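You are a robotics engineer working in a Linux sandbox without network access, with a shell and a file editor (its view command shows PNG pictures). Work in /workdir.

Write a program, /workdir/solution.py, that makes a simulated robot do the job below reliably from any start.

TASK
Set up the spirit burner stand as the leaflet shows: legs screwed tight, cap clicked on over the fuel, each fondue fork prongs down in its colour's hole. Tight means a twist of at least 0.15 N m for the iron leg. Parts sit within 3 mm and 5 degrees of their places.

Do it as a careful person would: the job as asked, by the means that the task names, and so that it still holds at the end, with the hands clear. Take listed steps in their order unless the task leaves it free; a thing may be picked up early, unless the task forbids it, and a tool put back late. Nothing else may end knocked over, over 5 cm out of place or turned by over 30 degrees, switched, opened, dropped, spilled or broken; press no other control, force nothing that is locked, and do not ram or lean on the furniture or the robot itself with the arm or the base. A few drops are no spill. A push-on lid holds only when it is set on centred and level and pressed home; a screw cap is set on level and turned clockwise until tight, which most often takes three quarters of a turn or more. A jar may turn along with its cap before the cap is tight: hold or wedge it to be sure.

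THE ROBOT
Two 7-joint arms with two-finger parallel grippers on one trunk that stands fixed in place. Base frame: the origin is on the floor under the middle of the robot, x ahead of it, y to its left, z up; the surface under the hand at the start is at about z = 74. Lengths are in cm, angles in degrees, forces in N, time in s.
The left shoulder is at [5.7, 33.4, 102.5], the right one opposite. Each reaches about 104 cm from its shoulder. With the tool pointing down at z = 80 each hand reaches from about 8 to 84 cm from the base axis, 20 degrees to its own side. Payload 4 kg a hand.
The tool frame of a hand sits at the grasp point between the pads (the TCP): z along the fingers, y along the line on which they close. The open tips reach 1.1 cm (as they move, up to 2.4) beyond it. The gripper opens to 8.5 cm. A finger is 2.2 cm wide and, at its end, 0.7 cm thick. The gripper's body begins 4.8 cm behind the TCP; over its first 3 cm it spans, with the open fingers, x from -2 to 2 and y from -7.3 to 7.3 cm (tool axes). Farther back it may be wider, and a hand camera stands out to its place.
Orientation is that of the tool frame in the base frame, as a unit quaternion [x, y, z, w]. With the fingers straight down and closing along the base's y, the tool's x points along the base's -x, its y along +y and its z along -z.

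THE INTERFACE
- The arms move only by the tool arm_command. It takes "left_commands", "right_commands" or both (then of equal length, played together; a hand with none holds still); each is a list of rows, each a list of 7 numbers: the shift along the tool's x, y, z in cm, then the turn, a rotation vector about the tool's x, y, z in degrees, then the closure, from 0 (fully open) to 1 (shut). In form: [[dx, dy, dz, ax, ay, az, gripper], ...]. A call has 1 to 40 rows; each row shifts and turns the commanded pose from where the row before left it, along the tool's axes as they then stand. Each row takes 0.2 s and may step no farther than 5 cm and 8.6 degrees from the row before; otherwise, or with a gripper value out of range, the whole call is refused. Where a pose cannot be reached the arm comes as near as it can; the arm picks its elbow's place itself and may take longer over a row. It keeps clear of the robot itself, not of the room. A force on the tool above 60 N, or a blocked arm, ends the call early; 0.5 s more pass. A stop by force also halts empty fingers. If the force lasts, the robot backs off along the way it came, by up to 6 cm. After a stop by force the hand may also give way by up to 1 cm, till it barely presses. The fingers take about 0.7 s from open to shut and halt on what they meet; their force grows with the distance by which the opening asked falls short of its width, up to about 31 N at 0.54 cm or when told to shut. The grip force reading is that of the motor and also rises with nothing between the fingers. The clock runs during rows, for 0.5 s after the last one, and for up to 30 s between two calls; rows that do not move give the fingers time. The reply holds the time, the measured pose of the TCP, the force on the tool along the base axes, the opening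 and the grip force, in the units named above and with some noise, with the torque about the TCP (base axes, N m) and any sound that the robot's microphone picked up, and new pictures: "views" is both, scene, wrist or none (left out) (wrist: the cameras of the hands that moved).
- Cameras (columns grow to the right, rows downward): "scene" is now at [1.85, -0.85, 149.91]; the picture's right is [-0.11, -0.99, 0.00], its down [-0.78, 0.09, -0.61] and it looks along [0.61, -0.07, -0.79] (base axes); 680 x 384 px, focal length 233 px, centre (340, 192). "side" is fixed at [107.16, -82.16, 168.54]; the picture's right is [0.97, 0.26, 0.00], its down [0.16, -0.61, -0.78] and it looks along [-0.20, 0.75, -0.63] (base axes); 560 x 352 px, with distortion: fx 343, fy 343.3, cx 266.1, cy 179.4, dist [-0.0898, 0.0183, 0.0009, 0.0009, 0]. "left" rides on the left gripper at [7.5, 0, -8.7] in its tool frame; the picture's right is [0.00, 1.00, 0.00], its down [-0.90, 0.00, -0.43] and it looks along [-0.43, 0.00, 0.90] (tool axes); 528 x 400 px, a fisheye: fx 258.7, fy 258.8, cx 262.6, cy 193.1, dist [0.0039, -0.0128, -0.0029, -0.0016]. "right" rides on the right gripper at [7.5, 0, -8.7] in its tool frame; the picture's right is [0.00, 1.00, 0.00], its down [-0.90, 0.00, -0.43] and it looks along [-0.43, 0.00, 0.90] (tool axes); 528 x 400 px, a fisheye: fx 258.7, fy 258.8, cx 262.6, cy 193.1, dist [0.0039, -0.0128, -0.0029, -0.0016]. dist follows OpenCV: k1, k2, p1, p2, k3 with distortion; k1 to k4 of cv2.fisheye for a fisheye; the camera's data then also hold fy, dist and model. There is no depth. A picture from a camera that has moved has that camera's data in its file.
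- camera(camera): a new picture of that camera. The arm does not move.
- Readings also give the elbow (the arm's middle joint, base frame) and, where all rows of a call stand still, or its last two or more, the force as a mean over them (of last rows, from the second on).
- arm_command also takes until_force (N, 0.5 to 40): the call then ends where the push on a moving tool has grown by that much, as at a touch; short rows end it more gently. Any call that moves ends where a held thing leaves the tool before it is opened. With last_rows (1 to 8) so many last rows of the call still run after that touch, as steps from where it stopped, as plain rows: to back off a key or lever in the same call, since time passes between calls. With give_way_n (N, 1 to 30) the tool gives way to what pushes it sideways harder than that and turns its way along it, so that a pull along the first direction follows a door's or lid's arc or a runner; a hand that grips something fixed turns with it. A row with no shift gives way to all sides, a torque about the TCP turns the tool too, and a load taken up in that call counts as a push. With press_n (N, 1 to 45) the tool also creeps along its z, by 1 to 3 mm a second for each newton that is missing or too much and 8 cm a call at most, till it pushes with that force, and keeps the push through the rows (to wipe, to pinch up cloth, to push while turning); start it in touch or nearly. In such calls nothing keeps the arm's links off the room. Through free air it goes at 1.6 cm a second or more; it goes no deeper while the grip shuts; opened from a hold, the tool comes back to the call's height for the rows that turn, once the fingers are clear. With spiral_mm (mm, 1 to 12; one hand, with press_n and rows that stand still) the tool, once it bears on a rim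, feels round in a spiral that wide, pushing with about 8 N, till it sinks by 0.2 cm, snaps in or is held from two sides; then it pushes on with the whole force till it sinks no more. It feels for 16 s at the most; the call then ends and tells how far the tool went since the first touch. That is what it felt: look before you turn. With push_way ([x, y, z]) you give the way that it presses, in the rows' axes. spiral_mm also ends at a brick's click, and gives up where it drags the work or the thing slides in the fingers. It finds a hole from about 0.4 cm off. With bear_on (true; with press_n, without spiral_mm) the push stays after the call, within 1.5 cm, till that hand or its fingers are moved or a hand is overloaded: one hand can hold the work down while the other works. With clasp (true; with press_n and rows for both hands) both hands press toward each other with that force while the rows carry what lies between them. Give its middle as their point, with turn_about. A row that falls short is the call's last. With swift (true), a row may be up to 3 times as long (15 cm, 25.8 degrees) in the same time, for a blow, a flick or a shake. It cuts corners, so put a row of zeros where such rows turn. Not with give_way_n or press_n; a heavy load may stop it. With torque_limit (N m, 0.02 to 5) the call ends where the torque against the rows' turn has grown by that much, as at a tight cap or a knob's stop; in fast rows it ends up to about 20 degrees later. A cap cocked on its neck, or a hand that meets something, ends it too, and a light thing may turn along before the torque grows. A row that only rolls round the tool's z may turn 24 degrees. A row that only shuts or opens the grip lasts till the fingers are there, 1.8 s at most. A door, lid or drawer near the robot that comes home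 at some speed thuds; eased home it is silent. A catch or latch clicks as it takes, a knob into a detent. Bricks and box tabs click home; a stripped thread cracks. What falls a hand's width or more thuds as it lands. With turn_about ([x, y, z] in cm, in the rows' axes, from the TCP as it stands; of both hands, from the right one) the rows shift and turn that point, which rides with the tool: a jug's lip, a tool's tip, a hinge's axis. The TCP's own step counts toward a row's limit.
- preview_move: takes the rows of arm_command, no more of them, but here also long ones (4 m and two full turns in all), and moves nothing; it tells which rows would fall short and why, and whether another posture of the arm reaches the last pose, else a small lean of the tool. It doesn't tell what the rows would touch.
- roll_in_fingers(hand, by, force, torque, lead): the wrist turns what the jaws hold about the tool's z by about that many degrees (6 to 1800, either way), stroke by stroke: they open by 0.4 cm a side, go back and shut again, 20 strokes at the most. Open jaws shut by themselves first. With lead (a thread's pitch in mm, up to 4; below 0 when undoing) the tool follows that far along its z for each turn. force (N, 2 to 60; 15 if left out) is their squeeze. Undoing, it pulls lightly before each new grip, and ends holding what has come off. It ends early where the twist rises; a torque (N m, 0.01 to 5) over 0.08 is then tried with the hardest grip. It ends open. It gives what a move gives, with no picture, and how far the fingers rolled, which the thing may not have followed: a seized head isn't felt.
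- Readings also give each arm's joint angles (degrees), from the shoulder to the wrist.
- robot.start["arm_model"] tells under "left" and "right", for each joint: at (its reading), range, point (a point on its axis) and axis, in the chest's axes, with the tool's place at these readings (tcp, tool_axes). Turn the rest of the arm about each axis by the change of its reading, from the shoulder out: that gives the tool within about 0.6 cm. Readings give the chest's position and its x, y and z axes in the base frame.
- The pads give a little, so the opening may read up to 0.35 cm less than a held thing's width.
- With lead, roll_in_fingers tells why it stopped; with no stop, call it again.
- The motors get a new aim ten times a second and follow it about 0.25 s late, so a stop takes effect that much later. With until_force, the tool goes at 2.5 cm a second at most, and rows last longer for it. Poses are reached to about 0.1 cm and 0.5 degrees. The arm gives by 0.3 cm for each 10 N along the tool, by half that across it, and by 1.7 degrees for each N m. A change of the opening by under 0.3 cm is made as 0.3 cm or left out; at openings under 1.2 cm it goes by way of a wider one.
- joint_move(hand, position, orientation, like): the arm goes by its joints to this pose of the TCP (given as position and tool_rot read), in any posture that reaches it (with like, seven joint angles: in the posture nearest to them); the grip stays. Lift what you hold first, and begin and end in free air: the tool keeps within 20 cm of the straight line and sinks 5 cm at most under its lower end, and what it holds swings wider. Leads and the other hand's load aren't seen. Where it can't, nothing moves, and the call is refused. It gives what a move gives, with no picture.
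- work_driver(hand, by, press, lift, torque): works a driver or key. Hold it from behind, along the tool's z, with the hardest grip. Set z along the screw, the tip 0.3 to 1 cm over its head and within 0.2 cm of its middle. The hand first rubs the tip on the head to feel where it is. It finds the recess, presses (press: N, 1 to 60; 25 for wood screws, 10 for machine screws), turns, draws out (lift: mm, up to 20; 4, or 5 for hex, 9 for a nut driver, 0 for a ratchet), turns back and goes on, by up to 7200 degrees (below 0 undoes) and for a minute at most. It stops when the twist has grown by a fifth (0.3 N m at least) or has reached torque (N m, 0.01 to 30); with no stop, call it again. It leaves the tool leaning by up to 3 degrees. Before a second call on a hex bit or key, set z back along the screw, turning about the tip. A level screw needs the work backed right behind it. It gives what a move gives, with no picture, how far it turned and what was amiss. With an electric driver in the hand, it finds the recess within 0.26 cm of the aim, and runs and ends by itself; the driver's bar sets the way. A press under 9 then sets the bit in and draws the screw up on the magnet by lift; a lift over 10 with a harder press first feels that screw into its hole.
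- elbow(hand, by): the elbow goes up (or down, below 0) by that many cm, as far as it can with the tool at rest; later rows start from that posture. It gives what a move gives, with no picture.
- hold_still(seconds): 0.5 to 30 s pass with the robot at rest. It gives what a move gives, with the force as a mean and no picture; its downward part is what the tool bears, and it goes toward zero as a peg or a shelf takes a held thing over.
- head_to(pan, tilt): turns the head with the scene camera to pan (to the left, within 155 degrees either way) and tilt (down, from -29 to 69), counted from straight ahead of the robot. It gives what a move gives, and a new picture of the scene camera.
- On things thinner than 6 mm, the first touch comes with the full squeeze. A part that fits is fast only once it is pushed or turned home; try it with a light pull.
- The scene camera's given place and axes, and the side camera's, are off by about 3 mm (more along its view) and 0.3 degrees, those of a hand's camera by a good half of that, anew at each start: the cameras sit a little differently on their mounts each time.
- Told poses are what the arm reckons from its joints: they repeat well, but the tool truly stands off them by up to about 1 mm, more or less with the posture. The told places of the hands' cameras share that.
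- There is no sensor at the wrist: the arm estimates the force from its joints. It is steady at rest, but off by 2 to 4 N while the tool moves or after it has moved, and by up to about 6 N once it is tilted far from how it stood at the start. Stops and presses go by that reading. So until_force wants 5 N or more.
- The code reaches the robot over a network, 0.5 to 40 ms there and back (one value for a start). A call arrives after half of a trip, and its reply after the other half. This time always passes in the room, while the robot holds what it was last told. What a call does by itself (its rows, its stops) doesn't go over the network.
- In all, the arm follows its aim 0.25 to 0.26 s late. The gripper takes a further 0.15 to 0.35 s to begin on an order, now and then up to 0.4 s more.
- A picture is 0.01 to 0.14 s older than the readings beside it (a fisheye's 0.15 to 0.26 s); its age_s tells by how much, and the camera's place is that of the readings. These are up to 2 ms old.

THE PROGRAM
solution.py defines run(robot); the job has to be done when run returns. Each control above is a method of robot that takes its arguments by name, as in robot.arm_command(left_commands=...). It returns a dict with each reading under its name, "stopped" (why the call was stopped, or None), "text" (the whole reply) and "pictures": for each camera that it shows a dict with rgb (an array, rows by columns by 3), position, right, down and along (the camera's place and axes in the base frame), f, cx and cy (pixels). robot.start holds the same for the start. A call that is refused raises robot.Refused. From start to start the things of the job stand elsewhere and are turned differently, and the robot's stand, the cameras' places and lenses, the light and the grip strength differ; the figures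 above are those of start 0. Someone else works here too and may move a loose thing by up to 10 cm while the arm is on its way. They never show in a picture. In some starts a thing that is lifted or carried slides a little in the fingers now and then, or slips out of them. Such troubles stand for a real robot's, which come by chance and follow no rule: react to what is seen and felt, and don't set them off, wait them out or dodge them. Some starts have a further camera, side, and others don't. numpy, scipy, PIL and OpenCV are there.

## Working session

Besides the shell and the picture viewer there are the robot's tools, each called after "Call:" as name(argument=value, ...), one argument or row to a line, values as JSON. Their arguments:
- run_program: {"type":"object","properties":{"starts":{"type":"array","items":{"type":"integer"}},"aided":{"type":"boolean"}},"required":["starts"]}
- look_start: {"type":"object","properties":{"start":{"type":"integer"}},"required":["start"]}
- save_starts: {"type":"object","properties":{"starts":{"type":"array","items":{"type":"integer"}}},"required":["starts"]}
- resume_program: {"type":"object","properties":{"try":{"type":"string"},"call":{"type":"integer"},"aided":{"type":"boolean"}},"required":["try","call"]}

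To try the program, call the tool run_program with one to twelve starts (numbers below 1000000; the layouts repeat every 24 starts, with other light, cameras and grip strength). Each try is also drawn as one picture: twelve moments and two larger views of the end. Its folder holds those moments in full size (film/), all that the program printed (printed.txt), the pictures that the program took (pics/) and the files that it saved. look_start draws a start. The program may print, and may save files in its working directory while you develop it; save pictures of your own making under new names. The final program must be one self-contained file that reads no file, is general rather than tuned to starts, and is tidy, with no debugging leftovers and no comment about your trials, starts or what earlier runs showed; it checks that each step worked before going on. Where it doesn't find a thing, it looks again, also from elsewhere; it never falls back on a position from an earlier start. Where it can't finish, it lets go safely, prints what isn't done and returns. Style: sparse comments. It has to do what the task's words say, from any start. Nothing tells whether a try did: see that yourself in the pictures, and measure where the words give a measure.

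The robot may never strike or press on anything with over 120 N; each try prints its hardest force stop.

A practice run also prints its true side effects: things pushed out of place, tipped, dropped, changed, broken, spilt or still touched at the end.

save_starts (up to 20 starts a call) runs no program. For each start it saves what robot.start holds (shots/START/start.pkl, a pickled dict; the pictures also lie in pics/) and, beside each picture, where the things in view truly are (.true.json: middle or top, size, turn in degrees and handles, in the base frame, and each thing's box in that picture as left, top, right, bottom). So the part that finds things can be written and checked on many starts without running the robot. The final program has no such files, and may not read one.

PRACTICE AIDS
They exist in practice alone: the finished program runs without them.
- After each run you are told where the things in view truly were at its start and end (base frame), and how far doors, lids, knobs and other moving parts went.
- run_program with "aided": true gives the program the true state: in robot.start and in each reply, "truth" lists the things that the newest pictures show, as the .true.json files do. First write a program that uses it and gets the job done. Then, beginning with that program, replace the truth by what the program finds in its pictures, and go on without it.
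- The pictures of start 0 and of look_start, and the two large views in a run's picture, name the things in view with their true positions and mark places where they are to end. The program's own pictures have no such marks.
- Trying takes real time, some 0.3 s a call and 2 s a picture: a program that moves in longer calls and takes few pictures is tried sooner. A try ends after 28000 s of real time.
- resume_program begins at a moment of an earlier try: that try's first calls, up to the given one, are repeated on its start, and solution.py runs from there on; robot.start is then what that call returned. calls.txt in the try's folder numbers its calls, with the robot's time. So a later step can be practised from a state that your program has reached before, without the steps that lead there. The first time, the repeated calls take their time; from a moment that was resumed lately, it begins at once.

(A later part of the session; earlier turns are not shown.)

```bash
cd /workdir && wc -l src/*.py && cat mk.sh && cat src/l_job.py
```

```text
   111 src/a_base.py
    65 src/b_arm.py
   218 src/c_view.py
   128 src/c_wpaint.py
   109 src/d_solid.py
   552 src/e_parts.py
   226 src/f_plan.py
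   158 src/g_arm.py
   270 src/h_sight.py
   235 src/i_choice.py
    94 src/j_finder.py
   141 src/k_handler.py
   299 src/l_job.py
     4 src/z_run.py
  2610 total
#!/bin/bash
# mk.sh [steps] [run call done]: with run, the world is rebuilt as logged before that call
cd /workdir; cat src/[a-y]_*.py > solution.py; echo -e "\n\nSTEPS = ${1:-12}" >> solution.py
if [ -n "$2" ]; then python - $2 $3 $4 >> solution.py <<'PY'
from vw import *
r=[r for r in records(sys.argv[1]) if r['n']<=int(sys.argv[2])][-1]
m=json.loads(json.dumps(start(0)['arm_model'],default=lambda a:np.asarray(a).tolist()))
print('RESUME =',dict(world={k:(v[0].tolist(),v[1].tolist()) for k,v in r['world'].items()},done=int(sys.argv[3]),model=m))
PY
else echo "RESUME = None" >> solution.py; fi
cat dev_log.py >> solution.py; python -c "import ast;ast.parse(open('solution.py').read())"


class Step:
    """A part and its place on the anchor.

    It is lowered from rise, can first meet something at entry and is in when under leeway, all above that place.
    """

    def __init__(self, part, anchor, place, rise, entry, leeway, finish=None):
        self.part, self.anchor, self.place, self.finish = part, anchor, place, finish
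        self.rise, self.entry, self.leeway = rise, entry, leeway
        self.finished = False

    @property
    def pose(self):
        return self.anchor.pose @ self.place

    def goal(self):
        poses = self.part.places(self.pose)
        # Seen along their row, the forks hide each other.
        hidden = [isinstance(self.part, Fork) and abs(wrap(pose.yaw - self.anchor.pose.yaw - 90, 180)) < 20
                  for pose in poses]
        return Goal(poses, self.rise, isinstance(self.part, Leg), 2.0 * np.array(hidden))

    def is_met(self, extra_height=0.0):
        """Whether the part, as last seen, is in its place."""
        part, off = self.part, self.pose.inverse() @ self.part.pose
        return (norm(off.p[:2]) < part.tolerance and -part.tolerance - 0.1 < off.p[2] < part.tolerance + extra_height
                and between(off.z, UP) < 10 and abs(wrap(off.yaw, part.symmetry)) < 4.5)


class Job:
    def __init__(self, robot):
        self.link, self.world = Link(robot), World()
        self.arms = left, right = [Arm(hand, self.link, self.world) for hand in HANDS]
        left.other, right.other = right, left
        self.sight, self.chooser = Sight(self.world, self.arms), Chooser(self.world, self.arms)
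        self.finder = Finder(self.link, self.world, self.arms, self.sight, self.chooser)
        self.handler = Handler(self.world, self.sight, self.chooser)
        world, board = self.world, self.world.board
        self.steps = [Step(world.cup, board, flat(2 * UP), 9, 0.7, 0.4),
                      Step(world.tin, world.cup, flat(0.4 * UP), 9, 2.0, 1.1),
                      Step(world.cap, world.cup, flat(1.4 * UP), 9, 1.8, 0.4, self.click),
                      *(Step(leg, board, flat(stud), 5.5, 0.8, 0.66, self.screw)
                        for leg, stud in zip(world.legs, Board.studs)),
                      Step(world.ring, board, flat(10.5 * UP), 4.5, 0.9, 0.45),
                      Step(world.pot, world.ring, flat(0.82 * UP), 4.5, 0.8, 0.4),
                      *(Step(fork, board, flat(Board.holes[fork.colour] - 5 * UP), 8, 5, 2.0, self.prop)
                        for fork in world.forks)]

    def run(self):
        tasks = [("look over the table", self.begin),
                 *((f"fit the {step.part.name}", lambda step=step: self.fit(step)) for step in self.steps),
                 ("check the stand", self.review)]
        for number, (name, task) in enumerate(tasks):
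            if not self.insist(task):
                print("Not done:", "; ".join(name for name, _ in tasks[number:]))
                break
        self.insist(self.stand_clear)

    def insist(self, task, attempts=8):
        for _ in range(attempts):
            try:
                task()
                return True
            except Exception as trouble:
                print(f"{self.link.readings['clock']:.0f} s: {trouble}")
                self.recover()
        return False

    def recover(self):
        for arm in self.arms:
            try:
                if arm.load and not arm.load.fast:
                    self.handler.put_aside(arm)
                elif not arm.is_parked:
                    arm.release(min(arm.opening + 1.5, 8.5))
                    arm.line(arm.pose.back(5), 1.5, until_force=12)
            except Exception as trouble:
                print(trouble)

    def stand_clear(self):
        for arm in self.arms:
            arm.park()

    def begin(self):
        for arm in self.arms:
            if not arm.is_parked:
                arm.line(Pose(at_height(arm.pose.p, 107), arm.pose.R))
                arm.look()
        view = self.finder.head_view()
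        for arm in self.arms:
            arm.look()
        self.sight.find_table(view)
        self.finder.find_leaflet()

    def fetch_board(self):
        """Slides the board nearer if a hand could not turn a leg on every stud."""
        world, chooser = self.world, self.chooser
        for _ in range(8):
            self.finder.find(world.board)
            if chooser.stretch(world.board.pose) < 72.2 or all(leg.home for leg in world.legs):
                return
            shift, in_the_way = chooser.board_shift()
            if not in_the_way:
                self.handler.drag(chooser.drag(shift))
                continue
            part = in_the_way[0]
            plan = chooser.staging(part, part.laid, False, keep_out=chooser.board_sweep(shift))
            if not plan:
                raise Failed(f"the {part.name} cannot be moved out of the board's way")
            self.handler.move(part, plan)
        raise Failed("the board does not come within reach")

    def way_to(self, step):
        """A transfer that takes the part to its place, after moving it to where that can be done."""
        part, chooser = step.part, self.chooser
        for _ in range(7):
            self.finder.find(part)
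            goal, is_fork = step.goal(), isinstance(part, Fork)
            lies = not is_fork and part.pose.z[2] < 0.7
            plan = None if lies else chooser.transfer(part, goal, True)
            if plan:
                return plan
            plan = chooser.staging(part, part.laid if is_fork else part.stood, lies, goal)
            plan = plan or lies and chooser.staging(part, part.laid, False)
            if plan:
                self.handler.move(part, plan)
            elif not self.make_room(part, step.pose.p):
                break
        part.sure = False
        raise Failed(f"no way is found to bring the {part.name} to its place")

    def make_room(self, part, place):
        """Moves away the loose part that is nearest to this one or to its place; tells whether it could."""
        def gap(points):
            return np.minimum(norm((points - part.centre)[..., :2]), norm((points - place)[..., :2])).min(-1) - 13

        loose = [other for other in self.world.known([part]) if isinstance(other, Part) and other.home is None]
        for other in sorted(loose, key=lambda other: gap(other.pose @ other.skin)):
            plan = gap(other.pose @ other.skin) < 0 and self.chooser.staging(other, other.laid, False, keep_out=gap)
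            if plan:
                self.handler.move(other, plan)
                return True
        return False

    def fit(self, step):
        part, world, handler = step.part, self.world, self.handler
        self.finder.refresh()
        self.fetch_board()
        if part is world.pot:
            step.place = flat(step.place.p, world.board.pose.yaw + 230 - world.ring.pose.yaw)
        part.hints += [step.pose] * step.finished
        self.finder.find(part)
        if (step.finished or not step.finish) and step.is_met():
            return self.fasten(step)
        step.finished, on_stud = False, isinstance(part, Leg) and step.is_met(step.leeway)
        plan = self.way_to(step)
        arm, step.place = plan.arm, step.anchor.pose.inverse() @ plan.goal
        if on_stud:
            handler.take(part, plan)
        else:
            handler.pick(part, plan)
            self.check_hold(arm.load)
            arm.travel(plan.above_goal, plan.way)
            self.link.sounds.clear()
            self.insert(arm, step)
        if step.finish:
            step.finish(arm)
        step.finished = True
        handler.let_go(arm)
        if isinstance(part, Fork):
            self.straighten(step, plan)
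        else:
            self.verify(step, arm.look())

    def check_hold(self, load):
        if isinstance(load.part, Leg) and load.slide > 1.1:
            raise Failed(f"the {load.part.name} has slid too far to be screwed in")

    def insert(self, arm, step):
        part, handler = step.part, self.handler
        for beyond in (0, 0, 0.2, -0.2):
            self.aim(arm, step)
            height = handler.lower(arm, step.pose + beyond * unit(np.cross(arm.pose.R[:, 1], UP)), step.entry)
            if -0.5 < height < step.leeway:
                return
            if 0 < height < step.entry + 0.5 and not isinstance(part, Fork):
                on_stud = handler.feel(arm) and isinstance(part, Leg)
                if part.pose.p[2] - step.pose.p[2] < step.leeway + 0.25 * on_stud:
                    return
            arm.line(arm.pose + (step.pose.p[2] + step.rise - part.pose.p[2]) * UP)
        raise Failed(f"the {part.name} does not go into its place")

    def aim(self, arm, step):
        """Measures the held part and its place, from above it and again from close over it."""
        world, part, anchor, views = self.world, step.part, step.anchor, []
        for height in (None, step.entry + 1.0):
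            if height is not None:
                self.handler.bring_to(arm, step.pose + height * UP)
            view = arm.look()
            self.handler.check_load(arm, view)
            self.check_hold(arm.load)
            for solid in part.solids:
                view.hide(part.pose @ solid.skin())
            views.append(view)
            if not self.follow_board(views, [part]):
                world.board.sure = False
                if not self.sight.locate(world.board, view):
                    raise Failed("the board is not where it was")
                views = [view]
            if anchor is not world.board:
                expected = world.board.pose @ anchor.home
                fit = self.sight.fit(anchor, views, expected, [0.06, 0.06, 0, 0, 0, 0], (2.5, 2), skip=[part])
                anchor.pose = fit.pose if fit.score > 0.5 else anchor.pose

    def follow_board(self, views, skip=()):
        """Corrects the board's pose, which should not have changed much; false if it is plainly not there."""
        board = self.world.board
        fit = self.sight.fit(board, views, board.pose, [0.3, 0.3, 0, 0, 0, 1], (10, *NARROW), skip=skip)
        if fit.score > 0.5:
            self.world.put(board, fit.pose)
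        return fit.score > 0.5 or fit.count < 40

    def fasten(self, step):
        """From now on the part goes along with the board."""
        part = step.part
        part.pose = part.pose if isinstance(part, (Pot, Fork)) else step.pose
        part.home = self.world.board.pose.inverse() @ part.pose

    def verify(self, step, view=None):
        """Checks by sight that the part has stayed in its place; returns the view that shows it."""
        part, used = step.part, []
        for _ in range(4):
            part.pose, part.home = step.pose, None
            if view is None:
                arm, joints = self.chooser.viewpoint(part, used)
                if arm is None:
                    break
                view = self.finder.view_from(arm, joints)
            if self.follow_board([view]):
                part.pose = step.pose
                if self.sight.locate(part, view, 0) and step.is_met():
                    self.fasten(step)
                    return view
            used.append(view.pose.p)
            view = None
        part.sure = self.world.board.sure = False
        raise Failed(f"the {part.name} is not seen in its place")

    def review(self):
        """Looks again at the parts that stand loose, and refits any that has left its place."""
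        view = None
        for step in self.steps:
            if step.part.home is None:
                view = self.fit(step)
            elif isinstance(step.part, (Pot, Fork)):
                view = self.verify(step, view)

    def click(self, arm):
        for force in (32, 42):
            if "snap" not in " ".join(self.link.sounds):
                arm.rows(np.zeros((8, 6)), press_n=force)
        if "snap" not in " ".join(self.link.sounds):
            raise Failed("the cap does not click")
        arm.line(arm.pose + 0.05 * UP)

    def screw(self, arm):
        """Turns the leg till it is tight; between bouts the fingers go back to the middle of its collar."""
        arm.load.fast, height = True, self.world.board.pose.p[2] + Board.studs[0, 2] + Leg.collar + 1.5
        for bout in range(5):
            text = arm.call("roll_in_fingers", hand=arm.hand, by=1800, force=25, torque=0.22, lead=0.8)["text"]
            slip = re.search(r"at about ([\d.]+) N m", text)
            if "rose to the torque" in text or bout > 1 and slip and float(slip[1]) > 0.165:
                return
            if abs(arm.pose.p[2] - height) > 0.4:
                arm.grip(Leg.width + 0.8)
                arm.line(Pose(at_height(arm.pose.p, height), arm.pose.R), 0.5, until_force=9)
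        raise Failed("the leg does not get tight")

    def prop(self, arm):
        """Brings the fork's points to the side of the hole on which it leans, so that it stays upright."""
        fork = arm.load.part.pose
        for aside, up in ((0, 0.4), (0.72, 0.4), (0.72, 0.05)):
            self.handler.bring_to(arm, fork @ Pose([aside, 0, up]))

    def straighten(self, step, plan):
        """Measures the fork's lean and, while that is too much, takes it by its handle and props it anew."""
        arm, fork, handler = plan.arm, step.part, self.handler
        for last in (False, False, False, True):
            self.verify(step)
            (costs,), (joints,) = self.chooser.picks(arm, fork, [fork.pose], plan.hold)
            if between(fork.pose.z, UP) < 4.3 or np.isinf(costs.min()) or last:
                return
            plan.grip, plan.above_part = plan.hold.grips[np.argmin(costs)], joints[np.argmin(costs)]
            handler.take(fork, plan)
            handler.lower(arm, step.pose, 0.1)
            self.prop(arm)
            handler.let_go(arm)
```

```bash
cd /workdir && cat src/k_handler.py
```

```text
class Handler:
    """Picks parts up, carries them and sets them down."""

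    def __init__(self, world, sight, chooser):
        self.world, self.sight, self.chooser = world, sight, chooser

    def reach_for(self, part, plan):
        """Brings the open fingers around the part, looking on the way if it is loose."""
        arm = plan.arm
        arm.other.park()
        arm.grip(plan.hold.gape)
        arm.travel(plan.above_part)
        planned, jaws = part.pose @ plan.grip, hand_spheres(plan.hold.gape)
        for distance in (3.5, 0.0, None):
            found = part.home or self.sight.locate(part, arm.look(), 0 if distance is None else 13)
            if not found and distance is not None:
                part.sure = False
                raise Failed(f"the {part.name} is not where it was")
            tool = part.pose @ plan.grip
            room = arm.planner.hand_room(tool.p[None], tool.R[None], jaws, self.chooser.skipped(part))[0][0]
            if norm(tool.p - planned.p) > 0.4 + 0.4 * (distance or 0) or norm(tool.twist_to(planned)) > 8 or room < 0:
                raise Failed(f"the {part.name} has moved")
            planned = tool
            if distance is not None and arm.line(tool.back(distance), 0.8, until_force=9):
                part.sure = False
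                raise Failed(f"the fingers met something at the {part.name}")
        arm.settle(planned)

    def grasp(self, part, plan):
        arm = plan.arm
        part.spoilt.append(plan.grip)
        self.reach_for(part, plan)
        arm.grip(0)
        if abs(arm.opening - plan.hold.width) > 0.4 or arm.opening < 0.25:
            part.sure = False
            raise Failed(f"the fingers missed the {part.name}")
        part.spoilt.pop()

    def take(self, part, plan):
        self.grasp(part, plan)
        part.upset &= bool(part.pose.z[2] < 0.7)
        part.home, plan.arm.load = None, Load(part, plan.grip.inverse(), plan.hold)

    def pick(self, part, plan):
        arm = plan.arm
        self.take(part, plan)
        arm.line(arm.pose + LIFT * UP, 1.0)
        view = arm.look()
        self.check_load(arm, view)
        if isinstance(part, Ring):
            # Its holes show best now, with the lit table behind them.
            turned = self.sight.fit(part, [view], part.pose, [0.03, 0.03, 0, 0, 0, 3], NARROW)
            arm.load.in_tool = arm.pose.inverse() @ turned.pose
        if isinstance(part, Fork) and part.is_reversed(part.pose, view):
            arm.load.in_tool = part.spun(arm.load.in_tool)
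            raise Failed(f"the {part.name} is held the wrong way round")

    def check_load(self, arm, view):
        """Measures how the part lies in the fingers, where it slides mostly downward, a fork lengthwise."""
        load = arm.load
        part, before, across = load.part, view.tool @ load.in_tool, view.tool.R[:, 1]
        level = unit(np.cross(across, -UP))
        axes = before.R if isinstance(part, Fork) else np.c_[level, across, np.cross(level, across)]
        pads = Pose(view.tool.back(0.8 - finger_tip(arm.opening)).p, axes)
        before = part.trued(before, view, pads)
        fit = self.sight.fit(part, [view], before, part.steady, NARROW, pads)
        for drop in (0, 0.8, 1.6, 3.2, -0.8, -1.6) if fit.score < 0.85 else ():
            slid = self.sight.fit(part, [view], before + drop * pads.z, part.sliding, WIDE, pads)
            fit = slid if slid.score > fit.score + 0.12 else fit
            if fit.score > 0.7:
                break
        seen = part.trued(fit.pose if fit.score > 0.4 else before, view, pads)
        load.in_tool = view.tool.inverse() @ seen
        part.pose = arm.pose @ load.in_tool

    def bring_to(self, arm, pose):
        """Moves the held part straight to this pose, stopping at a touch."""
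        return arm.line(pose @ arm.load.in_tool.inverse(), 1.0, until_force=9)

    def lower(self, arm, pose, entry):
        """Lowers the held part till it bears on something; returns how far above the pose that is."""
        tool, above = pose @ arm.load.in_tool.inverse(), (entry + 0.3) * UP
        if not (self.bring_to(arm, pose + above) or arm.settle(tool + above)):
            arm.line(tool + -0.6 * UP, 0.14, until_force=6)
        return arm.load.part.pose.p[2] - pose.p[2]

    def feel(self, arm):
        """Feels round for the seat; tells whether the part sank in or is held from two sides."""
        down = arm.pose.R.T @ -UP
        reply = arm.rows(np.zeros((8, 6)), press_n=7, spiral_mm=3, push_way=down.tolist())
        return "held from two sides" in reply["text"]

    def let_go(self, arm):
        load = arm.load
        arm.release(min(load.hold.width + load.part.play, load.hold.gape))
        arm.line(arm.pose.back(HOVER - 2), 1.5)

    def set_down(self, plan):
        arm, part = plan.arm, plan.arm.load.part
        arm.travel(plan.above_goal, plan.way)
        self.check_load(arm, arm.look())
        if self.lower(arm, plan.goal + plan.drop * UP, 0.3) > 0.8:
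            self.world.cluttered.append(part.centre)
            raise Failed(f"the {part.name} met something on the way down")
        self.let_go(arm)
        part.pose = plan.goal
        part.sure = self.sight.locate(part, arm.look())

    def move(self, part, plan):
        """Takes the part to a place on the table."""
        self.pick(part, plan)
        self.set_down(plan)

    def put_aside(self, arm):
        """Lays the held part on a free spot or, failing that, on whatever is under it."""
        part = arm.load.part
        arm.line(arm.pose + 5 * UP, 1.0, until_force=12)
        self.check_load(arm, arm.look())
        plan = self.chooser.way_down(arm)
        try:
            if plan:
                self.set_down(plan)
        finally:
            if arm.load:
                arm.line(Pose(at_height(arm.pose.p, TABLE), arm.pose.R), 0.4, until_force=6)
                self.let_go(arm)
                part.dropped()

    def drag(self, plan):
        arm, board = plan.arm, self.world.board
        shift = plan.goal.p - board.pose.p
        self.grasp(board, plan)
        start = arm.pose
        arm.line(start + shift, 0.5, until_force=25)
        self.world.put(board, board.pose + (arm.pose.p - start.p) * [1, 1, 0])
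        arm.grip(plan.hold.gape)
        arm.line(arm.pose.back(HOVER), 1.5)
        board.sure = False
        self.sight.locate(board, arm.look())
```

```bash
cd /workdir && cat src/h_sight.py
```

```text
BALL = unit(box_edges([-1, -1, -1], [1, 1, 1], 3))
WIDE, NARROW = (20, 12, 7, 4, 2.5), (6, 3.5, 2.5, 2)
ASLANT = vec(0, 0, 0.7, 6, 6, 0)
PLAIN = 0.55


def best_of(fits):
    return max(fits, key=lambda fit: fit.score * min(1, fit.count / 90))


def at_level(thing, pose, eye, height):
    """The pose moved along the line of sight till the thing's pivot is at this height."""
    sight = eye - pose @ thing.pivot
    return pose + sight * (height - eye[2] + sight[2]) / sight[2]


class Sight:
    """Keeps the world's poses in line with the pictures."""

    def __init__(self, world, arms=()):
        self.world, self.arms = world, arms

    def painted(self, view, skip=()):
        """The view's paints, with the arms and the things not skipped blanked out."""
        view = copy.copy(view)
        view.free = view.free.copy()
        for arm in self.arms:
            if view.tool is None or norm(arm.pose.p - view.tool.p) > 5:
                for *centre, radius in arm.spheres():
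                    if (centre - view.pose.p) @ view.pose.z > radius + 3:
                        view.hide(centre + radius * BALL, 1)
        for thing in self.world.known(skip):
            self.blank(view, thing)
        points = lattice(np.arange(28, 92, 1.5), np.arange(-57, 58, 1.5), [TABLE])
        points = points[self.world.room(points[:, None], 0.0, [self.world.leaflet]) > 1]
        pixels = view.project(points)
        near = view.sees(pixels) & (norm(points - view.pose.p) < 1.6 * (view.pose.p[2] - TABLE))
        colours = view.sample(view.rgb, pixels)[near]
        return Painted(view, np.median(colours if len(colours) > 20 else view.rgb[view.free > 0], 0))

    def blank(self, view, thing):
        world = self.world
        opaque = {world.board: [Board.block], world.leaflet: [Leaflet.sheet, Leaflet.foot], world.rest: []}
        for solid in opaque.get(thing, thing.solids):
            points = thing.pose @ solid.skin()
            points = points[unit(points - view.pose.p) @ view.pose.z > 0.25]
            if len(points) > 2:
                view.hide(points, 0)

    def matches(self, thing, painted, low, high, count, least):
        view, found = painted.view, [match for look in thing.looks for match in painted.search(look, low, high, count)]
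        poses = [level for score, pose in sorted(found, key=lambda match: -match[0]) if score > least
                 for level in self.levels(thing, thing.turned_right(pose, view), view.pose.p)]
        twins = [other for other in self.world.known([thing]) if type(other) is type(thing) is Leg]
        return [pose for pose in poses if not any(leg.is_at(pose) for leg in twins)]

    def levels(self, thing, pose, eye):
        """A pose found as if on the table, raised along the line of sight where it may lie on something."""
        for base in (self.world.board, self.world.rest):
            if base.pose is not None and isinstance(thing, Part):
                plate = base.solids[0]
                raised = at_level(thing, pose, eye, (pose @ thing.pivot)[2] + 2 * plate.half[2])
                local = (base.pose @ plate.frame).inverse()
                overlap = [(plate.half - np.abs(local @ level @ thing.skin))[:, :2].min(1).max()
                           for level in (pose, raised)]
                if max(overlap) > 0:
                    return [raised] if min(overlap) > 2 else [pose, raised]
        return [pose]

    def find_table(self, view):
        """Bounds the table top by the stretch in which most is wood, along x and along y."""
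        world, painted = self.world, self.painted(view)
        xs, ys = (np.arange(world.low[i], world.high[i]) for i in (0, 1))
        wood = view.sample(painted.map("wood"), view.project(lattice(xs, ys, [TABLE]))).reshape(len(ys), len(xs))
        shares = wood[np.abs(ys) < 45].mean(0), wood[:, np.abs(xs - 60) < 30].mean(1)
        for i, (places, share) in enumerate(zip((xs, ys), shares)):
            total = np.cumsum(share - 0.3)
            last = np.argmax(total - np.minimum.accumulate(total))
            world.low[i], world.high[i] = places[np.argmin(total[:last + 1])], places[last]

    def leaflet_in(self, view):
        """How plainly the leaflet shows, by its paints and its edges together, and where."""
        world, leaflet = self.world, self.world.leaflet
        painted = self.painted(view, world.things)

        def rated(start):
            fit = self.fit(leaflet, [view], start, leaflet.slack, WIDE[1:])
            paints = max(painted.agreement(look.patches, fit.pose.p[None], fit.pose.R[None])[0]
                         for look in leaflet.looks)
            return fit.score * paints, flat(at_height(fit.pose.p, TABLE), fit.pose.yaw)

        found = [rated(leaflet.pose)] if leaflet.pose else []
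        if not found or found[0][0] < PLAIN:
            found += [rated(pose) for look in leaflet.looks
                      for _, pose in painted.search(look, world.low, world.high + 5 * X[:2], 6)]
        return max(found, key=lambda pair: pair[0])

    def survey(self, view, wanted=None, least=0.55):
        """Looks for the loose things in a wide view; those that are not where they were become unsure."""
        world = self.world
        order = [world.board, world.pot, world.ring, world.rest, *world.forks,
                 world.cup, world.cap, world.tin, *world.legs]
        loose = [thing for thing in order if thing.home is None and thing in (wanted or order)]
        painted = self.painted(view, loose)
        for thing in sorted(loose, key=lambda thing: not thing.sure):
            if thing.pose is not None and painted.near(thing.look_for(thing.pose), thing.pose) > 0.42:
                self.blank(painted.view, thing)
                continue
            high = np.minimum(world.high - 2, [100, 90])
            poses = [pose for pose in self.matches(thing, painted, world.low + 2, high, 4, least)
                     if not any(thing.alike(pose, other) for other in thing.refuted)]
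            if thing.sure:
                thing.sure, thing.hints = False, poses[:2]
            elif poses:
                world.put(thing, poses[0])
                self.blank(painted.view, thing)

    def fit(self, thing, views, pose, slack, reaches, frame=None, skip=()):
        return Fit(views, thing.outline, pose, slack, reaches, frame or Pose(pose @ thing.pivot),
                   lambda points, eye: self.world.in_sight(points, eye, [thing, *skip]),
                   0.7 if isinstance(thing, Fork) and not slack[2] else 0.2)

    def refined(self, thing, view, pose, slack, reaches):
        fit = self.fit(thing, [view], pose, slack, reaches)
        known = thing.sure and thing.is_at(fit.pose)
        pose = thing.turned_right(fit.pose, view) if isinstance(thing, Ring) and not known else fit.pose
        fit = self.fit(thing, [view], pose, slack, NARROW)
        fit.score *= self.world.on_table(fit.pose @ thing.pivot[None], 2)
        return fit

    def gap(self, part, pose):
        return self.world.room((pose @ part.skin)[None], 0.0, [part])[0]

    def askew(self, part, view, pose):
        """Poses in which a part may lie aslant on something beside this one."""
        if self.gap(part, pose) > 1.5:
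            return []
        point = pose @ part.pivot
        ray = (view.pose.p - point) / (view.pose.p - point)[2]
        return [pose.about(point, turn(heading(way), tilt)) + ray * rise
                for way, tilt in ((0, 0), *((way, 14) for way in range(0, 360, 60))) for rise in (-1, 0, 1)]

    def tumbled(self, leg, view, reach):
        """Poses in which a leg may lean on something, going by the brass and iron that show."""
        painted = self.painted(view, [leg, *(part for part in self.world.parts if isinstance(part, (Round, Ring)))])
        look, middle, eye, found = Leg.looks[0], leg.centre[:2], view.pose.p, []
        for _, spot in painted.search(Leg.glint, middle - reach, middle + reach):
            ray = unit(spot.p - eye)
            level = unit(np.cross(ray, UP + 0.01))
            sides = np.array([turn(ray, degrees) @ level for degrees in range(0, 360, 6)])
            for slope, height in itertools.product(heading(np.arange(-60, 61, 12)), TABLE + np.arange(1.5, 9)):
                axes = slope[0] * np.cross(ray, sides) + slope[1] * ray
                R = np.stack([np.cross(sides, axes), sides, axes], -1)
                feet = eye + ray * (height - eye[2]) / ray[2] - Leg.collar * axes
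                score = painted.agreement(look.keys + look.patches, feet, R)
                found.append((score.max(), Pose(feet[np.argmax(score)], R[np.argmax(score)])))
        return [pose for score, pose in sorted(found, key=lambda match: -match[0])[:20] if score > 0.4]

    def lying_on(self, part, view, best, guess, reach):
        """The fit of a part that rests aslant on something, if that is plainly better than the best level one."""
        places = [best.pose] if best.score > 0.5 else [guess] if part.is_at(guess) else [guess, part.pose]
        starts = [start for place in places for start in self.askew(part, view, place)]
        starts += self.tumbled(part, view, reach) if isinstance(part, Leg) else []
        fits = [self.refined(part, view, pose, part.slack + ASLANT, WIDE[1:]) for pose in starts]
        fits = [fit for fit in fits if fit.score > 0.65 and fit.matched > 1.2 * best.matched
                and (fit.pose @ part.skin)[:, 2].min() > TABLE - 0.4]
        return max(fits, key=lambda fit: fit.matched, default=best)

    def flattened(self, part, view, best):
        """The level fit in place of a slanting one, unless it is plainly worse."""
        pose, eye = part.levelled(part.nearest(best.pose)), view.pose.p
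        if between(pose.z, best.pose.z) < 0.5:
            return best
        best = self.refined(part, view, part.nearest(best.pose), part.slack, NARROW)
        pose = at_level(part, pose, eye, (part.look_for(pose).stance @ part.pivot)[2])
        level = best_of([self.refined(part, view, start, part.slack, WIDE[1:])
                         for start in self.levels(part, pose, eye)])
        return level if level.matched > 0.86 * best.matched else best

    def traced(self, part, painted, poses, slack):
        """The best fit of a round part within 2.4 cm of any of the poses, sought by its edges."""
        view, steps, found = painted.view, np.arange(-2.4, 2.5, 0.3), []
        shifts = lattice(steps, steps, [0])
        for pose in poses:
            edges = moved(part.outline(pose.inverse() @ view.pose.p)[::3], pose)
            merits = (view.contrast(edges, shifts) - 0.4).sum(1)
            found.append((merits.max(), pose + shifts[np.argmax(merits)]))
        starts = [pose for _, pose in sorted(found, key=lambda match: -match[0])[:16]]
        starts += [pose.about(pose @ part.middle, turn(UP, 180)) for pose in starts if abs(pose.z[2]) < 0.1]
        fits = [self.refined(part, view, pose, slack, WIDE[2:]) for pose in starts]
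        return max(fits, key=lambda fit: (part.fills(fit.pose, painted), fit.merit))

    def overturned(self, part, view, reach):
        """The best fit of a round part in any level stance or, if that is poor, leaning on something."""
        painted, tiles = self.painted(view, [part]), np.arange(2.5 - reach, reach, 5)
        poses = [flat(spot, yaw) @ (look.stance + -look.pivot * [1, 1, 0])
                 for look in part.looks for spot in part.centre * [1, 1, 0] + lattice(tiles, tiles, [0])
                 for yaw in (range(0, 360, 15) if abs(look.stance.z[2]) < 0.7 else [0])]
        poses = [level for pose in poses for level in self.levels(part, pose, view.pose.p)]
        best = self.traced(part, painted, poses, part.slack)
        if best.score < 0.8 and part.upset:
            other = self.traced(part, painted, part.propped(best.pose @ part.middle), part.slack + ASLANT)
            best = other if other.merit > best.merit + 15 else best
        return best

    def by_handle(self, pot, view, pose, slack):
        """The fit with the handle where its paint shows or, if it does not, where it was."""
        yaw = pot.handle_in(pose, self.painted(view, self.world.things))
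        if yaw is None:
            return self.refined(pot, view, pose @ flat([0, 0, 0], (pose.inverse() @ pot.pose).yaw), slack, NARROW)
        # The gleam along the handle passes for an edge.
        fits = [self.refined(pot, view, pose @ flat([0, 0, 0], yaw + off), slack, NARROW) for off in (0, 4, -4)]
        return max(fits, key=lambda fit: fit.merit + 6 * (fit is fits[0]))

    def leaning(self, fork, view):
        """The best fit of a fork that leans on the rim of its hole."""
        rim = Pose(self.world.board.pose @ Board.holes[fork.colour])
        upright = Pose(rim.p - 5 * UP, align(fork.pose.z, UP) @ fork.pose.R)
        starts = [upright.about(rim.p, turn(np.cross(UP, way), 4)) + 0.25 * way
                  for way in heading(np.arange(0, 360, 45))]
        return best_of([self.fit(fork, [view], start, [0.08, 0.08, 0.05, 3, 3, 8], WIDE[1:], rim) for start in starts])

    def nearby(self, thing, view, reach):
        """The best fit at the known place or, failing that, within reach of it."""
        slack = thing.slack + ASLANT / 2 * (between(thing.pose.z, thing.levelled(thing.pose).z) > 2)
        best = self.refined(thing, view, thing.pose, slack, NARROW if thing.sure else WIDE)
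        starts = [thing.pose]
        if best.score < (0.7 if thing.sure else 0.9) and reach and not thing.upset:
            middle, painted = (thing.pose @ thing.pivot)[:2], self.painted(view, [thing])
            starts = self.matches(thing, painted, middle - reach, middle + reach, 1, 0.3)[:4] or starts
            best = best_of([best, *(self.refined(thing, view, pose, thing.slack, WIDE) for pose in starts)])
        if (best.score < 0.7 or thing.upset) and reach and isinstance(thing, Round):
            other = self.overturned(thing, view, 5 if thing.sure and best.score > 0.7 else reach)
            best = other if other.merit > best.merit + 15 * thing.sure else best
        if best.score < 0.8 and reach and isinstance(thing, Leg) and best.pose.z[2] < 0.7:
            best = best_of([best, self.refined(thing, view, thing.spun(best.pose), thing.slack, WIDE[1:])])
        if best.score < 0.5 and not thing.sure:
            best = best_of([best, *(self.refined(thing, view, thing.pose + shift, thing.slack, WIDE[1:])
                                    for shift in 1.2 * heading(np.arange(0, 360, 60)))])
        if isinstance(thing, Pot):
            best = self.by_handle(thing, view, best.pose, slack)
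        if not reach or not isinstance(thing, Part):
            return best
        if best.score < 0.7 or isinstance(thing, Leg) and self.gap(thing, best.pose) < -0.5:
            best = self.lying_on(thing, view, best, starts[0], reach)
        best = self.flattened(thing, view, best)
        if isinstance(thing, Fork) and (best.pose @ thing.pivot)[2] < TABLE + 1:
            # It shows larger if it lies on a rest that has been overlooked.
            on_rest = at_level(thing, best.pose, view.pose.p, TABLE + 2.1)
            raised = self.refined(thing, view, on_rest, thing.slack, WIDE[1:])
            best = raised if raised.score > best.score + 0.06 else best
        return best

    def locate(self, thing, view, reach=13):
        """Finds a thing near its known place in a hand's view; tells whether it did."""
        world, stands = self.world, isinstance(thing, Fork) and thing.stands
        fit = self.leaning(thing, view) if stands else self.nearby(thing, view, reach)
        fitted = [leg for leg in world.legs if leg.home and leg is not thing and isinstance(thing, Leg)]
        if thing.upset and reach and (fit.score < 0.6 or not thing.fills(fit.pose, self.painted(view, [thing]))):
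            return False
        on_trust = thing.sure and reach
        if thing is world.pot and not thing.has_handle(fit.pose, self.painted(view, world.things), on_trust):
            return False
        if fit.score < 0.5 or fit.count < 45 or any(leg.is_at(fit.pose) for leg in fitted):
            return False
        world.put(thing, thing.nearest(fit.pose))
        thing.sure = True
        return True
```

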